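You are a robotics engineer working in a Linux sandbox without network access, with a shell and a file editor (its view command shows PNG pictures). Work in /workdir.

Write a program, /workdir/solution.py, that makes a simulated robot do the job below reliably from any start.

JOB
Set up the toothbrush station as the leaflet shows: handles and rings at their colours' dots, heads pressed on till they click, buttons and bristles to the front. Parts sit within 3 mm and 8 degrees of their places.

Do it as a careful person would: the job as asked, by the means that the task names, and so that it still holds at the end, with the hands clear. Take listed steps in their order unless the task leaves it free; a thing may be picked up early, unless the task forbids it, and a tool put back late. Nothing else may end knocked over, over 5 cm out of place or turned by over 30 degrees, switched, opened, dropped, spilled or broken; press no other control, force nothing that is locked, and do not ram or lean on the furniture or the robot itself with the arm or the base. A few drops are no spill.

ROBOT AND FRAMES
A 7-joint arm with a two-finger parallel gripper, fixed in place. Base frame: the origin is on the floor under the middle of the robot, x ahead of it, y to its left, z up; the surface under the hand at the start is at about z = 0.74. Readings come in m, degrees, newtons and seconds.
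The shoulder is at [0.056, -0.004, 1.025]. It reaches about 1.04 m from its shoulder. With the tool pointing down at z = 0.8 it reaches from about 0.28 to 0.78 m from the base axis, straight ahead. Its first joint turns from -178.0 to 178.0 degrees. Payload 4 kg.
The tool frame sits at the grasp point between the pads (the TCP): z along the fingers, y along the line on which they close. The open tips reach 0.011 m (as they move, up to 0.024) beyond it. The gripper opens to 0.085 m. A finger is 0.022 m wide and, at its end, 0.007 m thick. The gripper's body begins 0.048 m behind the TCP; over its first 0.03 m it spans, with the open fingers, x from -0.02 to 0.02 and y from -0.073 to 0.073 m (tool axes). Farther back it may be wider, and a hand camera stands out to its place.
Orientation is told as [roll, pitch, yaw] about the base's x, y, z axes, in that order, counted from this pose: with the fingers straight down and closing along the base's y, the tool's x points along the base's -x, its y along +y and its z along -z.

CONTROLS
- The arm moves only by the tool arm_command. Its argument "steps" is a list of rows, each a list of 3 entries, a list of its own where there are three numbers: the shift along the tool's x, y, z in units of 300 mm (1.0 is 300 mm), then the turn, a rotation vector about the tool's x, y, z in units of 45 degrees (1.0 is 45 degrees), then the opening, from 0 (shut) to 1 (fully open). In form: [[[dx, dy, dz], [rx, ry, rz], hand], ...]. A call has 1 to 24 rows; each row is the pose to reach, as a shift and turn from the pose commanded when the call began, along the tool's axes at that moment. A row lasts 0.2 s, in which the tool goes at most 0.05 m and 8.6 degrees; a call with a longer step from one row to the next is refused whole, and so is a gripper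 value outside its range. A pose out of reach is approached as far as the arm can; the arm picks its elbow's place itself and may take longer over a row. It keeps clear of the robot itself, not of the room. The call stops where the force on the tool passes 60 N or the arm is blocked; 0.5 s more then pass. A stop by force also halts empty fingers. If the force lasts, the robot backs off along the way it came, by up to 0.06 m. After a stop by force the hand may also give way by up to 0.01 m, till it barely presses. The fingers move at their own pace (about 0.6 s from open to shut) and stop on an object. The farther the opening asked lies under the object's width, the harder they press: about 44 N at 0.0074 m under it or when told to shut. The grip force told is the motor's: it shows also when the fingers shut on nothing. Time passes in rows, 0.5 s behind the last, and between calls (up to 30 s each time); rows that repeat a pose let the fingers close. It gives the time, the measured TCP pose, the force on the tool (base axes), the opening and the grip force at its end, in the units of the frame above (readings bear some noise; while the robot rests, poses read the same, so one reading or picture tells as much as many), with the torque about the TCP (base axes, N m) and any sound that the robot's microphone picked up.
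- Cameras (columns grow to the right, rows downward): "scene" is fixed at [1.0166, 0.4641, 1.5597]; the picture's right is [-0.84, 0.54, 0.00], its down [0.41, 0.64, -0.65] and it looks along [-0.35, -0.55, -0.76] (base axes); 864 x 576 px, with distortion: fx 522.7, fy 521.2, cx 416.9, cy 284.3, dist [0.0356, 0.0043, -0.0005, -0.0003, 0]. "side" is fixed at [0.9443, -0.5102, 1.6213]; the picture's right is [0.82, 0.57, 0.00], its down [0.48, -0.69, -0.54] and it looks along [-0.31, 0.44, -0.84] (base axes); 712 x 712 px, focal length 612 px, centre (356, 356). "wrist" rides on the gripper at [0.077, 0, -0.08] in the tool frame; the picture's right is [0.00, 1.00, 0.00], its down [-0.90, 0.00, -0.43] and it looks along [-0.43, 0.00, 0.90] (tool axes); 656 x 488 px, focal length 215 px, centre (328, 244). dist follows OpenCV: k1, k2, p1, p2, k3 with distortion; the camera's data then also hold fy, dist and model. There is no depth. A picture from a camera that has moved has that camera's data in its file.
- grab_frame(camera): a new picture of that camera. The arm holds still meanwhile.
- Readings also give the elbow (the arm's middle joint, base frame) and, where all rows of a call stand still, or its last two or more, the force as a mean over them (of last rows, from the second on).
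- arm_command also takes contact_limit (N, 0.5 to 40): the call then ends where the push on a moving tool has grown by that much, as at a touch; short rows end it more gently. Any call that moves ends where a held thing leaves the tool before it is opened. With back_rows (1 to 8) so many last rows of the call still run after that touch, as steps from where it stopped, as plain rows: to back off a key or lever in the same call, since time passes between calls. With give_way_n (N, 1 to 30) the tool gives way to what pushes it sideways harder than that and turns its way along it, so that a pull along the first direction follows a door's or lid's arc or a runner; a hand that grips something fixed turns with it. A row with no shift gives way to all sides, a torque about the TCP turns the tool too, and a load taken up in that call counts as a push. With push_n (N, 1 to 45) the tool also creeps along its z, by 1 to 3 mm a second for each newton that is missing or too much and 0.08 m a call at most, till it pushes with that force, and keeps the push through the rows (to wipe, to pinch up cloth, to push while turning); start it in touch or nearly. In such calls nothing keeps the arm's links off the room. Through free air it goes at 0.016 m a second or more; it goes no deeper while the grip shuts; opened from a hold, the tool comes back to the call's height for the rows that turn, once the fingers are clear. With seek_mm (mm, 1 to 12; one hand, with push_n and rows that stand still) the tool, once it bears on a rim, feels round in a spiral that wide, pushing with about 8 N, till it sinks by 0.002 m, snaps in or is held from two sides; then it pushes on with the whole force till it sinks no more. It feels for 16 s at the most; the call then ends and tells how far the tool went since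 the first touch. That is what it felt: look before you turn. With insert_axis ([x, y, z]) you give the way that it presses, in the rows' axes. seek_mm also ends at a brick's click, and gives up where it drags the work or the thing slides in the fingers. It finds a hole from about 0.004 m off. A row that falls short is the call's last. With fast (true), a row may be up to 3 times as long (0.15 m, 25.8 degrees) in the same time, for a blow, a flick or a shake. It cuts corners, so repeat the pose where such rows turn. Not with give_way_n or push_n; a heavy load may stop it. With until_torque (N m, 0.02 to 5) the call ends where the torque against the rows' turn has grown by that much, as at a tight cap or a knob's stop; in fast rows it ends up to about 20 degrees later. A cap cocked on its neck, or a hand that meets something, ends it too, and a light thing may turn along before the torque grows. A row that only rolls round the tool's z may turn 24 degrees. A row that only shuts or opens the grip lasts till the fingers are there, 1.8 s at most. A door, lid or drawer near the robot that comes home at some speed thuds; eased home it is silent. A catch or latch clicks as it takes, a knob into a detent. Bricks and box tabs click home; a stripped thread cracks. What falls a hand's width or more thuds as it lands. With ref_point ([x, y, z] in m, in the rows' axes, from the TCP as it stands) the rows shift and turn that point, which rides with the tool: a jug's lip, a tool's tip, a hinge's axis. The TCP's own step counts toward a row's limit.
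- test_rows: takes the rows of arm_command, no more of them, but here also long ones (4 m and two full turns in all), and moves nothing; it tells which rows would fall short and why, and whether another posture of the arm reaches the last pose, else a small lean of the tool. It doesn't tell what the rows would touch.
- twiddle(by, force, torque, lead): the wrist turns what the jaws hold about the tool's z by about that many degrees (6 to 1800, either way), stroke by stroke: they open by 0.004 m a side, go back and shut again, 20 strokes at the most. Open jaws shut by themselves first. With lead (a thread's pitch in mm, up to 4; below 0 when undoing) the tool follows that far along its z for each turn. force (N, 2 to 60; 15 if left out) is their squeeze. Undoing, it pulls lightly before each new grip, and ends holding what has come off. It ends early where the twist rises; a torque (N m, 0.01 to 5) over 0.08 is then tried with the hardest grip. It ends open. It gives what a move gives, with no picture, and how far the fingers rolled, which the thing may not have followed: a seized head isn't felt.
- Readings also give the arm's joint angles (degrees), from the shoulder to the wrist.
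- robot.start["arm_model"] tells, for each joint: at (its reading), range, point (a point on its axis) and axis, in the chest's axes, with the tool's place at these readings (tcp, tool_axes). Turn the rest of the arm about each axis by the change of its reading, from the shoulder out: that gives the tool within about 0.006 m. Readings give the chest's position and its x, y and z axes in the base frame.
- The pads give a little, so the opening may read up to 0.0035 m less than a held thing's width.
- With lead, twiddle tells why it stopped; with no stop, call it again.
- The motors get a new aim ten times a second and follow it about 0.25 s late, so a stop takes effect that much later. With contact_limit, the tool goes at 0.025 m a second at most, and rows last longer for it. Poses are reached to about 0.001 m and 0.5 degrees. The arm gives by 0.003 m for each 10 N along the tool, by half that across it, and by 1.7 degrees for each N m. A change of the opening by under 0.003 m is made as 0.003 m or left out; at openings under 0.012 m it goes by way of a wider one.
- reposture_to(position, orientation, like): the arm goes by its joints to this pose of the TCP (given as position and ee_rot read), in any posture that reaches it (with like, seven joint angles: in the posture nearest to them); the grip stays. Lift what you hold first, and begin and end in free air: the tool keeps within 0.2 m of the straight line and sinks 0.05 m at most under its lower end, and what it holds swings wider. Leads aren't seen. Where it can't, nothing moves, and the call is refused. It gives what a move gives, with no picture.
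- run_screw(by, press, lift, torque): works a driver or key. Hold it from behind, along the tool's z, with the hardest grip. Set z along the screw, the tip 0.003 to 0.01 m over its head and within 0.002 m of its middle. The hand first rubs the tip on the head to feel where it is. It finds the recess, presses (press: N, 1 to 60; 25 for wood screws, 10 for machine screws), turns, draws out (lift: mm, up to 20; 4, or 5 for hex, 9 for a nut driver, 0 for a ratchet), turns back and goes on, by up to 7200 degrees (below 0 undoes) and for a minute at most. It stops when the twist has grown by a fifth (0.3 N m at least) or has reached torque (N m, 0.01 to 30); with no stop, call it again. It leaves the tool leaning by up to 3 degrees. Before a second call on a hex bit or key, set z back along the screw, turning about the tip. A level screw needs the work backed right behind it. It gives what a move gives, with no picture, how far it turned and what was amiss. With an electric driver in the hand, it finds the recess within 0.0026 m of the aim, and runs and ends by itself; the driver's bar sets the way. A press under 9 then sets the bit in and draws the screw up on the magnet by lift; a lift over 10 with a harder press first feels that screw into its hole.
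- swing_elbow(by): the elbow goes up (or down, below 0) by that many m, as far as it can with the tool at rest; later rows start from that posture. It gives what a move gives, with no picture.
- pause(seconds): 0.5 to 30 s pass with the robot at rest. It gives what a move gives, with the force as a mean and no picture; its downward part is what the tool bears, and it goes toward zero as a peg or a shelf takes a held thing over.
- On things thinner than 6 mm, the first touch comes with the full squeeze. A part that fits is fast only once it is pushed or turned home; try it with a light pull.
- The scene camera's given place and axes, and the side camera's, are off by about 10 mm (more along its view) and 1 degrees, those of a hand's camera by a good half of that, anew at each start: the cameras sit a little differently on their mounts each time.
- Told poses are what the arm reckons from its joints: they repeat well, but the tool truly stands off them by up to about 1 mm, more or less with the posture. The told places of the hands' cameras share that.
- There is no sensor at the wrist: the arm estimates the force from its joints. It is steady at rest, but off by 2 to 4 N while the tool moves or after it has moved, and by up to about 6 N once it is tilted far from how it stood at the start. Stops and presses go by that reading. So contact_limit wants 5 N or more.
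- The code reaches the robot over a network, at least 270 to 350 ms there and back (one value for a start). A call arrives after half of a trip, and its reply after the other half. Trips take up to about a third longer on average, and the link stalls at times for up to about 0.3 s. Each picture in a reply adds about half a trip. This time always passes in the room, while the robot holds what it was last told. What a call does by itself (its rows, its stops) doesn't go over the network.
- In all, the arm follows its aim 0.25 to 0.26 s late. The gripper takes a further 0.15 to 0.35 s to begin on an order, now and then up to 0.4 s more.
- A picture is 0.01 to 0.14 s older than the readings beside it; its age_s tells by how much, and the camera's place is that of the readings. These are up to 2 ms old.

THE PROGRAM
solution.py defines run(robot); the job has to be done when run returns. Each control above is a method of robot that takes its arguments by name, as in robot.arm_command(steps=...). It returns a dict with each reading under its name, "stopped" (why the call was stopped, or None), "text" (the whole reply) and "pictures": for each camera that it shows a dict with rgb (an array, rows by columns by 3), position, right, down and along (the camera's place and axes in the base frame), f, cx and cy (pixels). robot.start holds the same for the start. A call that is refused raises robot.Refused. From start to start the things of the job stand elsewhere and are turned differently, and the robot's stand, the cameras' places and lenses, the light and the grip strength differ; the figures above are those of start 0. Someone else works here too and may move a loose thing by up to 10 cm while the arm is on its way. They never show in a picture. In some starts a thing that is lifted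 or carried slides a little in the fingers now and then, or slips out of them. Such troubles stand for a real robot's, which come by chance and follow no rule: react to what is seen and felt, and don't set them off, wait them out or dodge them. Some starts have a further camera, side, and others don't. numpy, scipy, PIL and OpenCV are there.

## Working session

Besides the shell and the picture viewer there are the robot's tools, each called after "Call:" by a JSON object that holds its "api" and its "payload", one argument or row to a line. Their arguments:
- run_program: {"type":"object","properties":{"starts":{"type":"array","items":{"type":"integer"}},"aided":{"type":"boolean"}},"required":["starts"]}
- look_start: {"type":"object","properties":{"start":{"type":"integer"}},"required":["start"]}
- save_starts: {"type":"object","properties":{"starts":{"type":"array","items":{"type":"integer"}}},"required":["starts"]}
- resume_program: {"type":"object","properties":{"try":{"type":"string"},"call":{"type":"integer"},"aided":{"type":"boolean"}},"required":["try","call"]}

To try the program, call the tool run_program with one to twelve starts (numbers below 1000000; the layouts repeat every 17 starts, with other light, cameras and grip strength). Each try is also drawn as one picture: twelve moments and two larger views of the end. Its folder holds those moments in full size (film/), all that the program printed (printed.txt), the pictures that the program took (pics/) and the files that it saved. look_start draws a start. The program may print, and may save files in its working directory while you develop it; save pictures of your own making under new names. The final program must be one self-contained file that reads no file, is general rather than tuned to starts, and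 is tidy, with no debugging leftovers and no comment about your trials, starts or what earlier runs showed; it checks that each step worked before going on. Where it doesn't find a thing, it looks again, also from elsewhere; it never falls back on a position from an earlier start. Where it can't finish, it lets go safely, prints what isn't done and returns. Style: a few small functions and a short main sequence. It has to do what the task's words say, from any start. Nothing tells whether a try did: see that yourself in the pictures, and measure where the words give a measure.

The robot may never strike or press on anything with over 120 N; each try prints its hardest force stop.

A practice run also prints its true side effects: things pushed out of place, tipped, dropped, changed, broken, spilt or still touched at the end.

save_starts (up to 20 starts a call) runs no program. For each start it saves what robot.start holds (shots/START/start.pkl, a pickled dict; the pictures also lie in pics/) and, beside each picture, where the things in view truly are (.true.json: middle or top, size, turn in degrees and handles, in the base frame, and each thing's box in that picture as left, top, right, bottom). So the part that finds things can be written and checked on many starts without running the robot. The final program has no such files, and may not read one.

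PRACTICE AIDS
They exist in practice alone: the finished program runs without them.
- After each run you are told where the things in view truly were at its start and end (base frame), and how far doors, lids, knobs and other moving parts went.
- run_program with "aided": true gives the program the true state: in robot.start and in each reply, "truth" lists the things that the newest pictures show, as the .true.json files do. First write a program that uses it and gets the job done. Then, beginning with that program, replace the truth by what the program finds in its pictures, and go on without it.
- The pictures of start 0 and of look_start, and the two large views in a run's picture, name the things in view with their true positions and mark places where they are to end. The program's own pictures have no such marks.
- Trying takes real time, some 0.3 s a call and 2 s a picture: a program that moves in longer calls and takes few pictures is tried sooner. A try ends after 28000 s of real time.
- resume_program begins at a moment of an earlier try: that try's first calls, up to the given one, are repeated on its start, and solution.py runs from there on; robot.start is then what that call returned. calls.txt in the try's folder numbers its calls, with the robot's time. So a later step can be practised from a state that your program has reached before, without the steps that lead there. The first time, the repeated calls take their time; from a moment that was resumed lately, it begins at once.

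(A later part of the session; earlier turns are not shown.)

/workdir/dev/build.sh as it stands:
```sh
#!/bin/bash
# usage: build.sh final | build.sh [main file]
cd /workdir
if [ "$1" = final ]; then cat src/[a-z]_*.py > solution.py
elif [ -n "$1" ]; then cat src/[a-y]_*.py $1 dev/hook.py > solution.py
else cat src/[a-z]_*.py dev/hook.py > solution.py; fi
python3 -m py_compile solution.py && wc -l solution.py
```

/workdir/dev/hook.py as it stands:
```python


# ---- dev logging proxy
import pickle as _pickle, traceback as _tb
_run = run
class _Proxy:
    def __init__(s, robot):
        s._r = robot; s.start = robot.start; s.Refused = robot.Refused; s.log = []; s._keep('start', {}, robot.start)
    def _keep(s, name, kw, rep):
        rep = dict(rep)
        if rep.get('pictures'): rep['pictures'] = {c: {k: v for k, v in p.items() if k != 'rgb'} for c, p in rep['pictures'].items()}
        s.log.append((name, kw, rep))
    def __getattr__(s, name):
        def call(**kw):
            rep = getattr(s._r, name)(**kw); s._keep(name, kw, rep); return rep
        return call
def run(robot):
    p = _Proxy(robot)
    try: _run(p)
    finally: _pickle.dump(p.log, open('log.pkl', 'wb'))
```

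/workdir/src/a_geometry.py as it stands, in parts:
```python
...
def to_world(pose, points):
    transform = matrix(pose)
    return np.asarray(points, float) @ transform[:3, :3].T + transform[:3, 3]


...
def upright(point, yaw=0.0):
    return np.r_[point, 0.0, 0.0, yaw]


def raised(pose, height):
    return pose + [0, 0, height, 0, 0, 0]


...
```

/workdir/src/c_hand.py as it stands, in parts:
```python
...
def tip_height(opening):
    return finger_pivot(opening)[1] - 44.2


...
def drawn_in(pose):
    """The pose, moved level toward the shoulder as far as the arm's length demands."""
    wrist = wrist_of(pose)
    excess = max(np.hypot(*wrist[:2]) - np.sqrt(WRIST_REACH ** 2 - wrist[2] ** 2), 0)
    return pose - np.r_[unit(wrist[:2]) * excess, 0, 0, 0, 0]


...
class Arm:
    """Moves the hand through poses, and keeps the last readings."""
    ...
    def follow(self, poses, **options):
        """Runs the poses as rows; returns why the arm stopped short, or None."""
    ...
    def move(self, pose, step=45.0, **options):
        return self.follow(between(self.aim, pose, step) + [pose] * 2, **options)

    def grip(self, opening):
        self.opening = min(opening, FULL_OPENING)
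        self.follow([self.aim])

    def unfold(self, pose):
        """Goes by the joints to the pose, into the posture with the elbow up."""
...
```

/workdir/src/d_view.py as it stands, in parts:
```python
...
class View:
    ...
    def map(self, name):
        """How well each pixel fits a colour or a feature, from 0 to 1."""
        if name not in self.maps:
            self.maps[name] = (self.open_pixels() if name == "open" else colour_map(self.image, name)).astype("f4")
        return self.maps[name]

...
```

Call:
{"api": "run_program", "payload": {
  "starts": [0,5,12]
}}

```text
start 0: the program ran to its end; ended at 68 s after 41 calls; force stops 0; side effects: none; picture: runs/005_start0/film.png
truly, at the start (base frame, m): drip cup middle [0.633, -0.423, 0.766], turned -92.0 degrees; teal brush handle middle [0.582, -0.278, 0.829], turned 85.0 degrees; teal marker ring middle [0.705, 0.223, 0.752], turned 90.0 degrees; drip cup middle [0.692, -0.413, 0.766], turned 24.0 degrees; pink brush handle middle [0.571, -0.405, 0.829], turned 85.0 degrees; pink marker ring middle [0.705, 0.351, 0.752], turned 90.0 degrees; drip cup middle [0.659, -0.276, 0.766], turned -177.0 degrees; blue brush handle middle [0.587, -0.214, 0.829], turned 85.0 degrees; blue marker ring middle [0.705, 0.159, 0.752], turned 90.0 degrees; drip cup middle [0.665, -0.351, 0.766], turned -8.0 degrees; yellow brush handle middle [0.577, -0.342, 0.829], turned 85.0 degrees; yellow marker ring middle [0.712, 0.3, 0.752], turned -65.0 degrees; mint toothpaste tube middle [0.562, 0.174, 0.811], turned 128.0 degrees; sand timer middle [0.572, 0.321, 0.79], turned 134.0 degrees; brush head middle [0.627, 0.159, 0.784], turned 90.0 degrees; brush head middle [0.627, 0.223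, 0.784], turned 90.0 degrees
truly, at the end (base frame, m): drip cup middle [0.633, -0.423, 0.766], turned -92.0 degrees; teal brush handle middle [0.582, -0.278, 0.829], turned 85.0 degrees; teal marker ring middle [0.705, 0.223, 0.752], turned 90.0 degrees; drip cup middle [0.692, -0.413, 0.766], turned 24.0 degrees; pink brush handle middle [0.571, -0.405, 0.829], turned 85.0 degrees; pink marker ring middle [0.705, 0.351, 0.752], turned 90.0 degrees; drip cup middle [0.659, -0.276, 0.766], turned -177.0 degrees; blue brush handle middle [0.587, -0.214, 0.829], turned 85.0 degrees; blue marker ring middle [0.705, 0.159, 0.752], turned 90.0 degrees; drip cup middle [0.665, -0.351, 0.766], turned -8.0 degrees; yellow brush handle middle [0.577, -0.342, 0.829], turned 85.0 degrees; yellow marker ring middle [0.712, 0.3, 0.752], turned -65.0 degrees; mint toothpaste tube middle [0.562, 0.174, 0.811], turned 128.0 degrees; sand timer middle [0.572, 0.321, 0.79], turned 134.0 degrees; brush head middle [0.627, 0.159, 0.784], turned 90.0 degrees; brush head middle [0.627, 0.223, 0.784], turned 90.0 degrees
look [592. -30. 958.   0.  15. -80.] [-0.6 -0.1 -0.5 -0.2  0.1 -0.2] [-2.9, 38.2, 16.2, 71.2, -23.7, 79.8, -58.0] [0.3208, -0.019, 1.3539] 25.8 None
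look [592. -30. 958.   0.   0. -30.] [-0.2  0.3 -0.3 -0.  -0.   0.1] [2.0, 34.1, 9.3, 75.8, -5.5, 70.5, -22.3] [0.2969, 0.0031, 1.3732] 29.4 None
look [602. -30. 868.   0.   0.   0.] [-0.4  0.  -1.1  0.2  0.1  0.1] [-2.7, 40.9, 1.3, 81.0, -1.2, 58.2, 4.5] [0.3351, -0.0177, 1.3429] 32.0 None
look [632. -30. 878.   0. -18.   0.] [-0.6 -0.1 -0.5  0.1  0.3  0.1] [-3.9, 34.1, -0.1, 95.5, -2.3, 32.7, 5.7] [0.2951, -0.0208, 1.373] 34.4 None
look [612. -30. 888.   0.  22.   0.] [-0.1 -0.2 -0.5 -0.1  0.1  0. ] [-1.8, 59.1, 2.6, 43.2, -0.8, 99.8, 3.7] [0.421, -0.0169, 1.2411] 37.6 None
calib [ 3.42 -0.92  0.98  0.28  0.44  0.26] [ 5.9284e+02 -2.9860e+01  7.6813e+02  0.0000e+00  0.0000e+00  6.0000e-02] 0.9869281045751634
look [ 702. -174.  968.    0.    0.    0.] [-0.2  0.4 -0.2  0.1 -0.   0. ] [-14.7, 56.7, 2.5, 29.3, -2.2, 94.0, 16.0] [0.399, -0.0948, 1.256] 42.3 None
look [ 670. -267.  968.    0.    0.    0.] [-0.5  0.1 -0.2  0.1 -0.   0. ] [-23.2, 56.6, 2.3, 29.5, -2.1, 93.9, 24.4] [0.381, -0.144, 1.256] 44.7 None
look [ 619. -362.  968.    0.    0.    0.] [ 0.  -0.3 -0.5  0.1 -0.   0. ] [-32.6, 56.8, 2.2, 29.1, -1.9, 94.1, 33.7] [0.3538, -0.1939, 1.255] 47.1 None
look [ 582. -413.  968.    0.    0.    0.] [ 0.2 -0.4 -0.4  0.1 -0.   0. ] [-38.0, 56.9, 2.1, 29.0, -1.8, 94.2, 39.1] [0.334, -0.221, 1.2548] 49.3 None
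look [ 603. -290.  968.    0.    0.    0.] [-0.4 -0.3 -0.6 -0.  -0.   0. ] [-27.6, 46.1, 1.7, 51.1, -1.3, 82.8, 29.0] [0.326, -0.1449, 1.3159] 51.7 None
look [653. -30. 968.   0.   0.   0.] [-0.2  0.4 -1.   0.1 -0.   0. ] [-2.5, 42.5, 1.1, 58.2, -0.8, 79.3, 3.5] [0.3439, -0.018, 1.3349] 54.6 None
look [715. 119. 968.   0.   0.   0.] [-0.6  0.2 -1.3  0.1 -0.   0. ] [10.5, 56.5, 1.6, 29.9, -1.4, 93.5, -9.7] [0.4061, 0.059, 1.257] 57.3 None
look [689. 219. 968.   0.   0.   0.] [-0.1  0.3 -0.8  0.1 -0.1 -0.1] [19.4, 56.7, 1.7, 29.5, -1.5, 93.8, -18.6] [0.3931, 0.112, 1.256] 59.7 None
look [641. 325. 968.   0.   0.   0.] [-0.5  0.4 -0.6  0.1 -0.1  0. ] [29.6, 56.5, 1.9, 29.8, -1.6, 93.6, -28.6] [0.3681, 0.169, 1.2569] 62.0 None
look [602. 370. 968.   0.   0.   0.] [-0.7  0.2 -1.3  0.1 -0.   0. ] [34.7, 54.3, 1.8, 34.6, -1.5, 91.1, -33.6] [0.344, 0.1899, 1.27] 64.2 None
look [603. 230. 968.   0.   0.   0.] [-0.  -0.1 -0.4  0.1 -0.1 -0.1] [23.4, 41.7, 1.3, 59.5, -1.0, 78.6, -22.2] [0.3189, 0.106, 1.3391] 66.8 None

start 5: the program ran to its end; ended at 66 s after 41 calls; force stops 0; side effects: none; picture: runs/005_start5/film.png
truly, at the start (base frame, m): drip cup middle [0.69, -0.428, 0.766], turned -9.0 degrees; teal brush handle middle [0.51, -0.333, 0.829], turned 90.0 degrees; teal marker ring middle [0.655, 0.173, 0.752], turned 90.0 degrees; drip cup middle [0.664, -0.326, 0.766], turned -38.0 degrees; pink brush handle middle [0.51, -0.461, 0.829], turned 90.0 degrees; pink marker ring middle [0.655, 0.301, 0.752], turned 90.0 degrees; drip cup middle [0.59, -0.341, 0.766], turned -169.0 degrees; blue brush handle middle [0.51, -0.269, 0.829], turned 90.0 degrees; blue marker ring middle [0.655, 0.109, 0.752], turned 90.0 degrees; drip cup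 middle [0.678, -0.26, 0.766], turned -133.0 degrees; yellow brush handle middle [0.51, -0.397, 0.829], turned 90.0 degrees; yellow marker ring middle [0.635, 0.223, 0.752], turned -95.0 degrees; mint toothpaste tube middle [0.53, 0.313, 0.811], turned -137.0 degrees; sand timer middle [0.489, 0.188, 0.79], turned -53.0 degrees; brush head middle [0.577, 0.109, 0.784], turned 90.0 degrees; brush head middle [0.577, 0.173, 0.784], turned 90.0 degrees
truly, at the end (base frame, m): drip cup middle [0.69, -0.428, 0.766], turned -9.0 degrees; teal brush handle middle [0.51, -0.333, 0.829], turned 90.0 degrees; teal marker ring middle [0.655, 0.173, 0.752], turned 90.0 degrees; drip cup middle [0.664, -0.326, 0.766], turned -38.0 degrees; pink brush handle middle [0.51, -0.461, 0.829], turned 90.0 degrees; pink marker ring middle [0.655, 0.301, 0.752], turned 90.0 degrees; drip cup middle [0.59, -0.341, 0.766], turned -169.0 degrees; blue brush handle middle [0.51, -0.269, 0.829], turned 90.0 degrees; blue marker ring middle [0.655, 0.109, 0.752], turned 90.0 degrees; drip cup middle [0.678, -0.26, 0.766], turned -133.0 degrees; yellow brush handle middle [0.51, -0.397, 0.829], turned 90.0 degrees; yellow marker ring middle [0.635, 0.223, 0.752], turned -95.0 degrees; mint toothpaste tube middle [0.53, 0.313, 0.811], turned -137.0 degrees; sand timer middle [0.489, 0.188, 0.79], turned -53.0 degrees; brush head middle [0.577, 0.109, 0.784], turned 90.0 degrees; brush head middle [0.577, 0.173, 0.784], turned 90.0 degrees
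 [535. -83. 958.   0.  15. -81.] [0.2 0.4 0.6 0.2 0.  0.2] [-10.1, 32.4, 13.9, 81.2, -20.9, 76.1, -51.5] [0.2822, -0.0451, 1.3789] 25.2 None
look [535. -83. 958.   0.   0. -31.] [-0.3  0.6  0.3  0.1 -0.1  0.2] [-6.0, 27.6, 6.3, 86.9, -3.3, 65.6, -17.7] [0.2542, -0.0261, 1.397] 28.7 None
look [545. -83. 868.   0.   0.  -1.] [ 0.4  0.7  0.1  0.1 -0.   0. ] [-10.8, 35.3, -1.3, 92.1, 0.8, 52.6, 8.4] [0.298, -0.0509, 1.3679] 31.3 None
look [575. -84. 878.   0. -18.  -1.] [ 0.7  0.8  0.3  0.1 -0.2 -0.1] [-14.5, 29.1, -4.6, 105.6, -2.2, 27.5, 11.8] [0.256, -0.0561, 1.393] 33.6 None
look [555. -84. 888.   0.  22.  -1.] [-0.4  0.8  1.   0.3  0.   0.1] [-7.8, 50.5, 0.6, 61.3, 2.1, 90.1, 7.2] [0.3811, -0.0502, 1.2921] 36.5 None
calib [ 6.24  2.68 -4.91  0.2  -0.1   0.84] [ 5.4326e+02 -7.9230e+01  7.6795e+02  0.0000e+00  0.0000e+00  8.0000e-02] 0.9831618334892422
look [ 673. -229.  968.    0.    0.    0.] [ 0.7  0.4  0.1 -0.  -0.1  0.1] [-20.4, 54.0, 0.4, 35.0, -0.4, 91.0, 20.9] [0.377, -0.124, 1.2719] 41.5 None
look [ 643. -322.  968.    0.    0.    0.] [ 0.4  0.6  0.  -0.  -0.1  0.1] [-28.9, 56.6, 0.5, 29.4, -0.4, 93.8, 29.3] [0.365, -0.1751, 1.2559] 43.8 None
look [ 585. -410.  968.    0.    0.    0.] [ 0.3  0.6  0.2 -0.  -0.1  0.1] [-38.0, 56.6, 0.3, 29.5, -0.4, 93.8, 38.3] [0.334, -0.2211, 1.2559] 46.1 None
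look [ 538. -464.  968.    0.    0.    0.] [ 0.5  0.9 -0.1 -0.  -0.2  0.1] [-44.2, 56.6, 0.2, 29.6, -0.3, 93.7, 44.5] [0.3081, -0.2491, 1.2561] 48.2 None
look [ 554. -339.  968.    0.    0.    0.] [-0.3  0.5  0.  -0.  -0.1  0.1] [-34.8, 43.2, -0.3, 56.6, 0.2, 80.1, 34.7] [0.294, -0.169, 1.3308] 50.6 None
look [603. -79. 968.   0.   0.   0.] [-0.5  0.5  0.  -0.  -0.1  0.1] [-9.2, 35.9, -1.5, 70.4, 0.9, 73.6, 7.9] [0.3028, -0.0451, 1.366] 53.5 None
look [673.  71. 968.   0.   0.   0.] [ 0.3  0.6  0.7 -0.  -0.1  0.1] [6.0, 46.5, -1.3, 50.2, 1.0, 83.3, -6.9] [0.364, 0.027, 1.3151] 56.1 None
look [673. 181. 968.   0.   0.   0.] [-1.   0.4  0.4 -0.  -0.   0.1] [16.1, 50.5, -1.0, 42.3, 0.8, 87.3, -16.6] [0.3731, 0.0851, 1.2929] 58.4 None
look [650. 309. 968.   0.   0.   0.] [-0.7  0.8  1.  -0.  -0.   0.1] [27.5, 56.8, -0.5, 28.9, 0.5, 94.3, -27.6] [0.3751, 0.1581, 1.2549] 60.8 None
look [553. 321. 968.   0.   0.   0.] [-0.4  0.6  1.5 -0.  -0.1  0.1] [32.5, 41.6, -1.2, 59.5, 0.9, 78.9, -33.3] [0.2991, 0.145, 1.339] 63.1 None
look [553. 181. 968.   0.   0.   0.] [-0.3  0.6  1.1 -0.  -0.1  0.1] [19.5, 32.7, -1.0, 76.0, 0.6, 71.3, -20.4] [0.276, 0.071, 1.3793] 65.6 None

start 12: the program ran to its end; ended at 68 s after 41 calls; force stops 0; side effects: none; picture: runs/005_start12/film.png
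truly, at the start (base frame, m): drip cup middle [0.233, -0.65, 0.766], turned 30.0 degrees; teal brush handle middle [0.267, -0.525, 0.829], turned 45.0 degrees; teal marker ring middle [0.727, -0.27, 0.752], turned 45.0 degrees; drip cup middle [0.318, -0.701, 0.766], turned -133.0 degrees; pink brush handle middle [0.176, -0.616, 0.829], turned 45.0 degrees; pink marker ring middle [0.817, -0.179, 0.752], turned 45.0 degrees; drip cup middle [0.384, -0.628, 0.766], turned 147.0 degrees; blue brush handle middle [0.312, -0.48, 0.829], turned 45.0 degrees; blue marker ring middle [0.661, -0.309, 0.752], turned -104.0 degrees; drip cup middle [0.432, -0.599, 0.766], turned -49.0 degrees; yellow brush handle middle [0.222, -0.571, 0.829], turned 45.0 degrees; yellow marker ring middle [0.755, -0.229, 0.752], turned 149.0 degrees; mint toothpaste tube middle [0.638, -0.14, 0.811], turned -50.0 degrees; sand timer middle [0.722, -0.112, 0.79], turned -152.0 degrees; brush head middle [0.627, -0.26, 0.784], turned 45.0 degrees; brush head middle [0.672, -0.215, 0.784], turned 45.0 degrees
truly, at the end (base frame, m): drip cup middle [0.233, -0.65, 0.766], turned 30.0 degrees; teal brush handle middle [0.267, -0.525, 0.829], turned 45.0 degrees; teal marker ring middle [0.727, -0.27, 0.752], turned 45.0 degrees; drip cup middle [0.318, -0.701, 0.766], turned -133.0 degrees; pink brush handle middle [0.176, -0.616, 0.829], turned 45.0 degrees; pink marker ring middle [0.817, -0.179, 0.752], turned 45.0 degrees; drip cup middle [0.384, -0.628, 0.766], turned 147.0 degrees; blue brush handle middle [0.312, -0.48, 0.829], turned 45.0 degrees; blue marker ring middle [0.661, -0.309, 0.752], turned -104.0 degrees; drip cup middle [0.432, -0.599, 0.766], turned -49.0 degrees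; yellow brush handle middle [0.222, -0.571, 0.829], turned 45.0 degrees; yellow marker ring middle [0.755, -0.229, 0.752], turned 149.0 degrees; mint toothpaste tube middle [0.638, -0.14, 0.811], turned -50.0 degrees; sand timer middle [0.722, -0.112, 0.79], turned -152.0 degrees; brush head middle [0.627, -0.26, 0.784], turned 45.0 degrees; brush head middle [0.672, -0.215, 0.784], turned 45.0 degrees
0.8 0.4 0.  0.1] [-39.5, 39.1, 20.5, 69.9, -27.4, 79.4, -62.6] [0.262, -0.1743, 1.3502] 24.7 None
look [ 468. -367.  958.    0.    0.  -76.] [ 0.6 -0.6  0.1  0.1 -0.   0. ] [-34.2, 36.6, 14.6, 71.7, -9.2, 72.8, -26.9] [0.266, -0.1461, 1.3621] 28.3 None
look [ 475. -374.  868.    0.    0.  -46.] [ 0.6 -0.4  0.7 -0.1 -0.3 -0.1] [-38.3, 42.6, 6.8, 77.4, -5.2, 60.0, 0.2] [0.28, -0.1811, 1.3342] 31.2 None
look [ 496. -395.  878.    0.  -18.  -46.] [ 1.3 -0.4  1.  -0.  -0.3  0. ] [-37.1, 35.6, 6.9, 92.6, -5.2, 33.8, 0.4] [0.253, -0.1529, 1.3662] 33.6 None
look [ 482. -381.  888.    0.   22.  -46.] [ 0.8 -0.7  1.   0.1 -0.4  0. ] [-41.4, 62.1, 5.3, 36.0, -5.3, 103.6, -1.1] [0.336, -0.25, 1.2211] 36.7 None
calib [ 2.62  0.14  7.92 -0.4  -0.22  0.86] [ 468.8  -369.66  768.22    0.      0.    -44.93] 0.9846082089552238
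look [ 440. -546.  968.    0.    0.  -45.] [-0.1 -0.1  0.7 -0.  -0.1  0. ] [-53.8, 56.6, 6.3, 29.4, -5.2, 94.1, 12.0] [0.2629, -0.2869, 1.2559] 41.7 None
look [ 354. -597.  968.    0.    0.  -45.] [ 0.2 -0.5  0.1 -0.  -0.1  0. ] [-62.5, 56.7, 6.2, 29.3, -5.2, 94.1, 20.6] [0.2181, -0.3149, 1.2551] 44.2 None
look [ 247. -639.  968.    0.    0.  -45.] [ 0.2  0.2  0.3 -0.  -0.1  0. ] [-72.3, 56.5, 6.0, 29.5, -5.1, 94.0, 30.4] [0.1608, -0.3359, 1.2558] 46.7 None
look [ 192. -652.  968.    0.    0.  -45.] [ 0.3 -0.4 -0.2 -0.1 -0.1  0. ] [-77.3, 56.6, 6.0, 29.4, -5.0, 94.0, 35.3] [0.132, -0.3441, 1.256] 48.9 None
look [ 292. -561.  968.    0.    0.  -45.] [ 0.4 -0.1 -0.1 -0.1 -0.1  0. ] [-65.1, 44.5, 5.9, 54.1, -4.1, 81.4, 25.0] [0.179, -0.27, 1.324] 51.6 None
look [ 511. -412.  968.    0.    0.  -45.] [ 0.8  0.3  0.2 -0.1 -0.1  0. ] [-40.0, 45.3, 5.8, 52.6, -4.1, 82.2, -0.2] [0.286, -0.1969, 1.32] 54.6 None
look [ 634. -336.  968.    0.    0.  -45.] [ 0.4  0.1  1.5 -0.  -0.2 -0.1] [-29.0, 56.5, 6.2, 29.3, -5.1, 94.1, -13.0] [0.3651, -0.1751, 1.256] 57.4 None
look [ 677. -250.  968.    0.    0.  -45.] [ 0.4  0.1  0.9 -0.1 -0.1  0. ] [-20.7, 56.7, 6.3, 29.1, -5.2, 94.3, -21.2] [0.3869, -0.1292, 1.2549] 59.8 None
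look [ 709. -148.  968.    0.    0.  -45.] [ 0.7 -0.1  1.1 -0.1 -0.1  0. ] [-11.4, 56.8, 6.5, 28.9, -5.3, 94.4, -30.4] [0.4041, -0.0748, 1.2547] 62.3 None
look [720. -88. 968.   0.   0. -45.] [-0.1 -0.1  1.3 -0.  -0.1  0. ] [-6.2, 56.6, 6.5, 29.3, -5.4, 94.2, -35.5] [0.4088, -0.043, 1.2559] 64.5 None
look [ 660. -193.  968.    0.    0.  -45.] [-0.  -0.3  1.  -0.  -0.1  0. ] [-15.6, 48.6, 6.4, 45.9, -4.7, 85.6, -24.7] [0.363, -0.0899, 1.303] 67.0 None
```

```bash
cd /workdir && cat > dev/main_phys.py <<'EOF'
LOG = open('log.txt', 'w')
def say(*a): print(*a, file=LOG, flush=True)
def state(arm, tag):
    r = arm.reply
    say(f"{tag:18s} t={r['time']:.1f}", arm.pose.round(1), 'F', r['force'], 'T', r['ft_torque'], 'w', round(arm.width, 1), r['grip_force'], r['stopped'], {k: v for k, v in r.items() if k not in ('stopped','text','time','position','ee_rot','force','ft_torque','grip_width','grip_force','joint angles','elbow','chest position','chest axes','pictures')})
def shot(arm, cams=('wrist',)):
    for c in cams: arm.robot.grab_frame(camera=c)
def exact(arm, pose):
    arm.move(pose)
    for k in range(3):
        err = pose - arm.pose
        if np.abs(err[:2]).max() < 0.35: break
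        arm.move(arm.aim + np.r_[err[:3], 0, 0, 0])
def travel(arm, pose, z=1010):
    arm.move(np.r_[arm.aim[:2], max(arm.aim[2], min(z, arm.aim[2] + 60)), arm.aim[3:]])
    arm.move(drawn_in(np.r_[arm.aim[:2], z, arm.aim[3:]]))
    arm.move(drawn_in(np.r_[pose[:2], z, pose[3:]]))
    arm.move(pose)
def hand_at(foot, tip_h, width, pitch, yaw):
    pose = np.r_[0, 0, 0, 0, pitch, yaw]
    return np.r_[np.array(foot) + [0, 0, tip_h] - to_world(pose, [0, 0, tip_height(width)]), 0, pitch, yaw]
def pick(arm, pose, opening, above=50):
    arm.opening = opening
    travel(arm, raised(pose, above)); shot(arm)
    exact(arm, raised(pose, 8))
    arm.move(raised(arm.aim, -8), step=4); state(arm, 'at grasp')
    arm.grip(0); state(arm, 'shut'); 
    arm.move(raised(arm.aim, 30), step=8); state(arm, 'lifted'); shot(arm, ('wrist', 'side'))
def probe(arm, seat, depth, offs):
    for d in offs:
        exact(arm, raised(seat, depth + 4) + [d[0], d[1], 0, 0, 0, 0]); state(arm, f'hover {d}')
        arm.move(raised(arm.aim, -depth - 7), step=2, contact_limit=6); state(arm, f'  guard {arm.pose[2]-seat[2]:.1f}')
        say('     ', arm.reply['text'].split('\n')[0][:300], '|', arm.reply['text'].split('\n')[-1][:200])
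        if d is not offs[-1]: arm.move(np.r_[arm.aim[:2], seat[2] + depth + 4, arm.aim[3:]], step=10)
def release(arm, opening):
    shot(arm); arm.grip(opening); state(arm, 'open'); arm.move(raised(arm.aim, 70), step=15); shot(arm, ('wrist', 'side'))
def run(robot):
    arm = Arm(robot)
    base = upright([592.8, -29.9, 768])
    arm.move(drawn_in(np.r_[arm.aim[:2], 1150, arm.aim[3:]]))
    arm.unfold(upright([600, -200, 1120]))
    slot = to_world(base, [0, 28, -22])
    pick(arm, hand_at([659, -276, 748], 24, 37, 0, 0), 55)
    seat = hand_at(slot, 24, 37, 0, 0)
    travel(arm, raised(seat, 40), 980); shot(arm)
    probe(arm, seat, 22, [(0, 3), (2, 0), (0, 1.2), (0, 0)])
    release(arm, 46)
    pick(arm, hand_at([587, -214, 748], 97, 28, 0, -5), 42, 80)
    seat = hand_at(slot + [0, 0, 3], 97, 28, 0, 0)
    travel(arm, raised(seat, 50), 1040); shot(arm)
    probe(arm, seat, 33, [(0, 3), (2, 0), (0, 1.2), (0, 0)])
    release(arm, 40)
    pick(arm, hand_at([705, 159, 748], 1.5, 20, 0, 0), 34)
    seat = hand_at(slot + [0, 0, 137], 1.5, 20, 0, 0)
    travel(arm, raised(seat, 45), 1000); shot(arm)
    probe(arm, seat, 9, [(0, 2), (1, 0), (0, 0)])
    release(arm, 32)
    pick(arm, hand_at([627, 223, 748], 6, 14, 0, 0), 28, 90)
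    seat = hand_at(slot + [0, 0, 145], 6, 14, 0, 0)
    travel(arm, raised(seat, 40), 1000); shot(arm)
    probe(arm, seat, 20, [(0, 3), (2, 0), (0, 1), (0, 0)])
    arm.follow([arm.aim] * 10, push_n=25); state(arm, f'  push {arm.pose[2]-seat[2]:.1f}'); say(arm.reply['text'])
    release(arm, 28)
EOF
dev/build.sh dev/main_phys.py
```

```text
531 solution.py
```

Call:
{"api": "run_program", "payload": {
  "starts": [0]
}}

```text
start 0: the program ran to its end; ended at 269 s after 160 calls; force stops 0; side effects: none; picture: runs/006_start0/film.png
truly, at the start (base frame, m): drip cup middle [0.633, -0.423, 0.766], turned -92.0 degrees; teal brush handle middle [0.582, -0.278, 0.829], turned 85.0 degrees; teal marker ring middle [0.705, 0.223, 0.752], turned 90.0 degrees; drip cup middle [0.692, -0.413, 0.766], turned 24.0 degrees; pink brush handle middle [0.571, -0.405, 0.829], turned 85.0 degrees; pink marker ring middle [0.705, 0.351, 0.752], turned 90.0 degrees; drip cup middle [0.659, -0.276, 0.766], turned -177.0 degrees; blue brush handle middle [0.587, -0.214, 0.829], turned 85.0 degrees; blue marker ring middle [0.705, 0.159, 0.752], turned 90.0 degrees; drip cup middle [0.665, -0.351, 0.766], turned -8.0 degrees; yellow brush handle middle [0.577, -0.342, 0.829], turned 85.0 degrees; yellow marker ring middle [0.712, 0.3, 0.752], turned -65.0 degrees; mint toothpaste tube middle [0.562, 0.174, 0.811], turned 128.0 degrees; sand timer middle [0.572, 0.321, 0.79], turned 134.0 degrees; brush head middle [0.627, 0.159, 0.784], turned 90.0 degrees; brush head middle [0.627, 0.223, 0.784], turned 90.0 degrees
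truly, at the end (base frame, m): drip cup middle [0.633, -0.423, 0.766], turned -92.0 degrees; teal brush handle middle [0.582, -0.278, 0.829], turned 85.0 degrees; teal marker ring middle [0.705, 0.223, 0.752], turned 90.0 degrees; drip cup middle [0.692, -0.413, 0.766], turned 24.0 degrees; pink brush handle middle [0.571, -0.405, 0.829], turned 85.0 degrees; pink marker ring middle [0.705, 0.351, 0.752], turned 90.0 degrees; drip cup middle [0.593, -0.001, 0.764], turned -177.0 degrees; blue brush handle middle [0.594, -0.001, 0.831], turned 91.0 degrees; blue marker ring middle [0.595, -0.002, 0.889], turned 90.0 degrees; drip cup middle [0.665, -0.351, 0.766], turned -8.0 degrees; yellow brush handle middle [0.577, -0.342, 0.829], turned 85.0 degrees; yellow marker ring middle [0.712, 0.3, 0.752], turned -65.0 degrees; mint toothpaste tube middle [0.562, 0.174, 0.811], turned 128.0 degrees; sand timer middle [0.571, 0.321, 0.79], turned 134.0 degrees; brush head middle [0.627, 0.159, 0.784], turned 90.0 degrees; brush head middle [0.596, -0.001, 0.93], turned 90.0 degrees
```

```bash
cd /workdir && cut -c1-230 runs/006_start0/log.txt | sed 's/  */ /g' | grep -v '^ time'
```

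```text
at grasp t=26.3 [ 6.585e+02 -2.762e+02 7.944e+02 -1.000e-01 1.000e-01 3.000e-01] F [-0.6, -0.2, -0.1] T [0.13, -0.07, 0.02] w 55.2 0.1 None {'mean force': [-0.56, 0.0, -0.22], "joints allow a turn about the tool's z o
shut t=28.3 [ 6.587e+02 -2.762e+02 7.948e+02 -1.000e-01 1.000e-01 3.000e-01] F [-1.2, 0.3, 0.2] T [0.06, -0.16, 0.03] w 36.3 43.9 None {'mean force': [-1.04, 0.18, 0.15], "joints allow a turn about the tool's z of
lifted t=30.3 [ 6.587e+02 -2.760e+02 8.248e+02 -1.000e-01 1.000e-01 3.000e-01] F [-1.5, 0.3, -0.2] T [-0.1, -0.29, -0.09] w 36.3 43.6 None {'mean force': [-1.6, 0.27, -0.11], "joints allow a turn about the tool's z 
hover (0, 3) t=46.0 [ 5.926e+02 1.000e+00 8.193e+02 -1.000e-01 1.000e-01 2.000e-01] F [-1.4, 2.1, -1.1] T [-0.38, -0.25, -0.11] w 36.3 44.2 None {'mean force': [-1.37, 1.85, -1.1], "joints allow a turn about the tool's z
 guard 21.7 t=48.0 [ 5.929e+02 9.000e-01 8.149e+02 -1.000e-01 1.000e-01 3.000e-01] F [-0.3, 0.6, 0.5] T [-0.11, -0.11, -0.11] w 36.3 43.7 stopped in row 6: the force on the tool changed by as much as was asked; the comm
hover (2, 0) t=52.4 [ 5.951e+02 -2.100e+00 8.187e+02 1.000e-01 -0.000e+00 0.000e+00] F [-0.8, 0.6, -0.6] T [-0.09, -0.01, -0.11] w 36.3 43.3 None {'mean force': [-0.82, 0.46, -0.63], "joints allow a turn about the tool's 
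 guard 21.4 t=54.5 [ 5.957e+02 -2.100e+00 8.146e+02 1.000e-01 -1.000e-01 -1.000e-01] F [-0.8, -1.1, -0.2] T [0.23, 0.07, 0.0] w 36.3 43.8 stopped in row 6: the force on the tool changed by as much as was asked; the comman
hover (0, 1.2) t=61.7 [ 5.923e+02 -7.000e-01 8.193e+02 1.000e-01 -1.000e-01 -1.000e-01] F [-1.5, 0.2, -1.0] T [-0.01, -0.04, 0.02] w 36.3 43.6 None {'mean force': [-1.63, 0.14, -0.89], "joints allow a turn about the tool's z
 guard -0.5 t=66.0 [ 5.929e+02 -1.000e+00 7.927e+02 1.000e-01 -0.000e+00 -1.000e-01] F [-0.2, -1.2, 3.9] T [0.24, 0.22, -0.05] w 36.3 43.5 None {'mean force': [-0.2, -1.16, 3.83], "joints allow a turn about the tool's z o
hover (0, 0) t=73.7 [ 5.932e+02 -1.500e+00 8.192e+02 1.000e-01 -1.000e-01 -1.000e-01] F [-0.8, -1.3, -1.9] T [0.24, -0.12, 0.05] w 36.3 43.4 None {'mean force': [-0.7, -1.38, -1.7], "joints allow a turn about the tool's z 
 guard 20.2 t=75.6 [ 5.930e+02 -2.100e+00 8.134e+02 1.000e-01 -0.000e+00 -1.000e-01] F [0.1, -0.1, 0.1] T [0.13, 0.14, 0.03] w 36.3 43.4 stopped in row 6: the force on the tool changed by as much as was asked; the command
open t=77.6 [ 5.930e+02 -2.100e+00 8.134e+02 1.000e-01 -0.000e+00 -1.000e-01] F [0.7, 0.0, -0.3] T [0.11, 0.14, 0.03] w 45.9 0.0 None {'mean force': [0.5, -0.06, -0.36], "joints allow a turn about the tool's z of":
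at grasp t=93.4 [ 587.3 -214.2 868.9 -0. -0. -4.8] F [-1.0, -1.4, 1.0] T [0.3, -0.12, -0.04] w 41.8 0.0 None {'mean force': [-1.16, -1.34, 0.93], "joints allow a turn about the tool's z of": [230.0, -190.0]}
shut t=95.4 [ 5.873e+02 -2.142e+02 8.691e+02 -1.000e-01 -0.000e+00 -4.800e+00] F [-1.2, -1.2, 0.8] T [0.27, -0.14, -0.05] w 26.4 43.8 None {'mean force': [-1.28, -1.24, 0.95], "joints allow a turn about the tool's z
lifted t=97.5 [ 587.1 -214.2 898.6 -0. -0. -4.8] F [-1.3, -0.5, -1.9] T [0.14, -0.14, -0.05] w 26.4 43.4 None {'mean force': [-1.21, -0.27, -1.52], "joints allow a turn about the tool's z of": [230.0, -190.0]}
hover (0, 3) t=112.2 [ 5.926e+02 1.600e+00 9.071e+02 -1.000e-01 1.000e-01 0.000e+00] F [-0.7, -0.1, -0.7] T [0.08, -0.25, -0.11] w 26.4 44.1 None {'mean force': [-0.89, -0.1, -0.74], "joints allow a turn about the tool's
 guard 1.1 t=117.5 [ 5.925e+02 4.000e-01 8.711e+02 -3.000e-01 1.000e-01 0.000e+00] F [-1.3, -1.6, 0.2] T [0.02, -0.24, 0.07] w 26.4 43.5 stopped in row 22: the force on the tool changed by as much as was asked; the com
hover (2, 0) t=121.0 [ 5.947e+02 -2.100e+00 9.065e+02 -1.000e-01 1.000e-01 0.000e+00] F [1.0, 0.2, -0.8] T [0.0, 0.25, -0.08] w 26.4 43.9 None {'mean force': [1.03, 0.35, -0.78], "joints allow a turn about the tool's z of
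 guard 0.9 t=126.1 [ 5.950e+02 -1.900e+00 8.709e+02 -1.000e-01 1.000e-01 -1.000e-01] F [-0.6, 0.8, 0.9] T [0.07, -0.01, 0.15] w 26.4 43.9 stopped in row 21: the force on the tool changed by as much as was asked; the comm
hover (0, 1.2) t=129.6 [ 5.929e+02 -5.000e-01 9.067e+02 -1.000e-01 1.000e-01 0.000e+00] F [-0.5, -0.3, -1.8] T [0.1, -0.11, -0.03] w 26.4 43.7 None {'mean force': [-0.33, -0.16, -1.61], "joints allow a turn about the tool's
 guard 0.9 t=134.9 [ 5.929e+02 -7.000e-01 8.709e+02 -1.000e-01 1.000e-01 -1.000e-01] F [-0.6, 2.0, -1.9] T [-0.26, 0.04, 0.14] w 26.4 43.5 stopped in row 22: the force on the tool changed by as much as was asked; the com
hover (0, 0) t=138.4 [ 5.930e+02 -2.000e+00 9.064e+02 -1.000e-01 1.000e-01 0.000e+00] F [-0.4, -0.5, -1.7] T [0.03, 0.07, -0.08] w 26.4 44.4 None {'mean force': [-0.28, -0.55, -1.74], "joints allow a turn about the tool's
 guard 0.9 t=143.5 [ 5.932e+02 -1.700e+00 8.709e+02 -1.000e-01 1.000e-01 0.000e+00] F [-0.4, 0.7, 0.5] T [-0.1, -0.03, 0.06] w 26.4 44.1 stopped in row 21: the force on the tool changed by as much as was asked; the comm
open t=145.4 [ 5.932e+02 -1.700e+00 8.709e+02 -1.000e-01 1.000e-01 -1.000e-01] F [-0.2, 0.8, 0.4] T [-0.15, -0.04, 0.05] w 40.3 0.1 None {'mean force': [-0.17, 0.71, 0.42], "joints allow a turn about the tool's z o
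at grasp t=160.0 [ 7.052e+02 1.589e+02 7.740e+02 -1.000e-01 1.000e-01 0.000e+00] F [0.4, -1.9, 1.6] T [0.44, 0.07, -0.07] w 34.4 0.1 None {'mean force': [0.42, -1.88, 1.26], "joints allow a turn about the tool's z of
shut t=161.7 [ 7.052e+02 1.589e+02 7.741e+02 -1.000e-01 1.000e-01 0.000e+00] F [-0.1, -1.8, 1.5] T [0.42, 0.0, -0.08] w 20.5 43.4 None {'mean force': [0.13, -1.81, 1.51], "joints allow a turn about the tool's z o
lifted t=163.7 [ 7.059e+02 1.593e+02 8.038e+02 -1.000e-01 1.000e-01 0.000e+00] F [-0.9, -0.2, -1.2] T [0.01, -0.14, 0.0] w 20.5 43.1 None {'mean force': [-0.76, -0.66, -1.05], "joints allow a turn about the tool's 
hover (0, 2) t=178.8 [ 5.922e+02 1.100e+00 9.226e+02 -1.000e-01 1.000e-01 0.000e+00] F [-0.6, 0.2, -0.1] T [0.03, -0.12, 0.06] w 20.5 43.7 None {'mean force': [-0.63, 0.07, -0.21], "joints allow a turn about the tool's z
 guard 9.4 t=180.8 [ 5.934e+02 8.000e-01 9.183e+02 -1.000e-01 -1.000e-01 0.000e+00] F [0.2, -0.1, 0.5] T [0.07, 0.04, 0.13] w 20.5 43.5 stopped in row 6: the force on the tool changed by as much as was asked; the comman
hover (1, 0) t=188.1 [ 5.932e+02 -2.300e+00 9.224e+02 1.000e-01 3.000e-01 -1.000e-01] F [-0.7, -1.0, 0.4] T [0.15, -0.12, 0.08] w 20.5 43.8 None {'mean force': [-0.72, -0.81, 0.22], "joints allow a turn about the tool's z
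 guard 1.7 t=190.8 [ 5.942e+02 -2.200e+00 9.106e+02 1.000e-01 3.000e-01 0.000e+00] F [-1.4, -0.5, 0.1] T [0.07, -0.19, -0.01] w 20.5 44.4 stopped in row 9: the force on the tool changed by as much as was asked; the com
hover (0, 0) t=193.9 [ 5.931e+02 -1.700e+00 9.218e+02 -1.000e-01 -1.000e-01 0.000e+00] F [-1.4, -0.7, -1.5] T [0.28, -0.24, -0.15] w 20.5 44.0 None {'mean force': [-1.31, -0.5, -1.16], "joints allow a turn about the tool's
 guard 1.7 t=196.5 [ 5.936e+02 -2.500e+00 9.106e+02 -1.000e-01 -1.000e-01 -1.000e-01] F [-0.1, -0.6, -0.7] T [0.05, -0.04, -0.01] w 20.5 43.8 stopped in row 9: the force on the tool changed by as much as was asked; the co
open t=198.5 [ 5.935e+02 -2.500e+00 9.106e+02 -1.000e-01 -1.000e-01 0.000e+00] F [-0.1, -0.5, -1.3] T [0.05, -0.05, -0.01] w 31.9 0.0 None {'mean force': [-0.03, -0.51, -1.25], "joints allow a turn about the tool's
at grasp t=213.1 [ 6.269e+02 2.227e+02 7.779e+02 -2.000e-01 -1.000e-01 0.000e+00] F [-1.8, 0.1, 2.1] T [0.08, -0.26, -0.09] w 27.9 0.1 None {'mean force': [-1.82, 0.02, 1.76], "joints allow a turn about the tool's z o
shut t=214.5 [ 6.270e+02 2.227e+02 7.781e+02 -1.000e-01 -1.000e-01 0.000e+00] F [-1.3, -0.2, 2.3] T [0.1, -0.19, -0.09] w 13.3 43.7 None {'mean force': [-1.57, -0.1, 2.14], "joints allow a turn about the tool's z 
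lifted t=216.6 [ 6.272e+02 2.228e+02 8.083e+02 -1.000e-01 -1.000e-01 0.000e+00] F [0.2, -0.2, -1.6] T [0.08, 0.14, -0.12] w 13.3 43.7 None {'mean force': [-0.49, -0.2, -1.13], "joints allow a turn about the tool's z
hover (0, 3) t=230.0 [ 5.925e+02 1.400e+00 9.463e+02 -1.000e-01 -1.000e-01 0.000e+00] F [-1.8, -0.2, -0.1] T [-0.03, -0.32, -0.02] w 13.3 43.2 None {'mean force': [-1.64, -0.21, 0.1], "joints allow a turn about the tool's
 guard 20.1 t=232.0 [ 5.938e+02 1.600e+00 9.417e+02 -1.000e-01 -1.000e-01 0.000e+00] F [-0.9, -0.6, -0.1] T [-0.07, -0.08, 0.03] w 13.3 44.0 stopped in row 6: the force on the tool changed by as much as was asked; the co
hover (2, 0) t=239.3 [ 5.944e+02 -1.900e+00 9.456e+02 -1.000e-01 -1.000e-01 0.000e+00] F [0.4, 0.3, -0.7] T [-0.03, 0.09, -0.04] w 13.3 43.4 None {'mean force': [0.29, 0.38, -0.33], "joints allow a turn about the tool's z 
 guard 11.1 t=242.1 [ 5.953e+02 -1.800e+00 9.327e+02 -1.000e-01 -0.000e+00 0.000e+00] F [-1.8, -0.8, -1.0] T [0.12, -0.21, 0.0] w 13.3 44.0 stopped in row 9: the force on the tool changed by as much as was asked; the comm
hover (0, 1) t=246.6 [ 5.928e+02 -8.000e-01 9.460e+02 -1.000e-01 -1.000e-01 0.000e+00] F [0.6, -0.6, -2.2] T [0.12, 0.15, -0.04] w 13.3 43.7 None {'mean force': [0.59, -0.41, -2.28], "joints allow a turn about the tool's z
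 guard 8.5 t=249.6 [ 5.928e+02 2.000e-01 9.301e+02 -1.000e-01 -1.000e-01 0.000e+00] F [-0.7, 0.5, 1.2] T [-0.08, -0.07, -0.05] w 13.3 43.7 stopped in row 10: the force on the tool changed by as much as was asked; the co
hover (0, 0) t=257.0 [ 5.934e+02 -2.000e+00 9.456e+02 1.000e-01 3.000e-01 0.000e+00] F [-0.2, -0.6, -1.1] T [0.1, -0.06, -0.02] w 13.3 43.4 None {'mean force': [-0.26, -0.53, -1.1], "joints allow a turn about the tool's 
 guard 7.3 t=260.2 [ 5.935e+02 -1.900e+00 9.289e+02 1.000e-01 1.000e-01 0.000e+00] F [0.3, -0.1, -2.0] T [0.05, 0.02, 0.0] w 13.3 43.3 stopped in row 12: the force on the tool changed by as much as was asked; the comma
 push 0.7 t=263.1 [ 5.959e+02 -1.300e+00 9.223e+02 1.000e-01 -9.000e-01 0.000e+00] F [-2.8, -0.4, 23.6] T [0.0, -0.12, -0.02] w 13.3 43.7 None {'mean force': [-1.96, -0.37, 17.6], "joints allow a turn about the tool's 
time: 263.1
position: [0.5959, -0.0013, 0.9223]
ee_rot: [-0.1, 0.9, -180.0]
force: [-2.8, -0.4, 23.6]
mean force: [-1.96, -0.37, 17.6]
ft_torque: [0.0, -0.12, -0.02]
grip_width: 0.0133
grip_force: 43.7
joint angles: [0.2, 36.0, 1.0, 79.2, -0.8, 64.0, 1.0]
elbow: [0.307, -0.0051, 1.3651]
joints allow a turn about the tool's z of: [220.0, -220.0]
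chest position: [-0.0006, -0.0, 1.0249]
chest axes: [[1.0, 0.0, 0.0005], [0.0, 1.0, 0.0], [-0.0005, 0.0, 1.0]]
heard: snap
open t=265.4 [ 5.959e+02 -1.300e+00 9.216e+02 1.000e-01 -8.000e-01 0.000e+00] F [-0.3, -0.3, -1.2] T [0.04, -0.08, -0.06] w 27.9 0.1 None {'mean force': [-0.06, -0.59, -0.22], "joints allow a turn about the tool's
```

```bash
cd /workdir && cat > dev/sheet.py <<'EOF'
import sys,cv2,numpy as np
# sheet.py out cols crop(x0,y0,x1,y1|-) scale files...
out,cols,crop,sc=sys.argv[1],int(sys.argv[2]),sys.argv[3],float(sys.argv[4]); ims=[]
for f in sys.argv[5:]:
    im=cv2.imread(f)
    if crop!='-':
        a=list(map(int,crop.split(','))); im=im[a[1]:a[3],a[0]:a[2]]
    im=cv2.resize(im,None,fx=sc,fy=sc,interpolation=cv2.INTER_CUBIC if sc>1 else cv2.INTER_AREA)
    cv2.putText(im,f.split('/')[-1][:3]+' '+f.split('/')[1][-7:],(3,14),0,0.45,(0,0,255),1); ims.append(im)
while len(ims)%cols: ims.append(ims[0]*0)
cv2.imwrite(out,np.vstack([np.hstack(ims[i:i+cols]) for i in range(0,len(ims),cols)]))
EOF
python3 dev/sheet.py v/a.png 5 228,170,428,420 1.5 $(ls runs/006_start0/pics/*wrist.png | tail -n +2); ls runs/006_start0/pics/*side.png
```

```text
runs/006_start0/pics/000_side.png
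runs/006_start0/pics/020_side.png
runs/006_start0/pics/059_side.png
runs/006_start0/pics/074_side.png
runs/006_start0/pics/104_side.png
runs/006_start0/pics/117_side.png
runs/006_start0/pics/145_side.png
runs/006_start0/pics/157_side.png
runs/006_start0/pics/192_side.png
```

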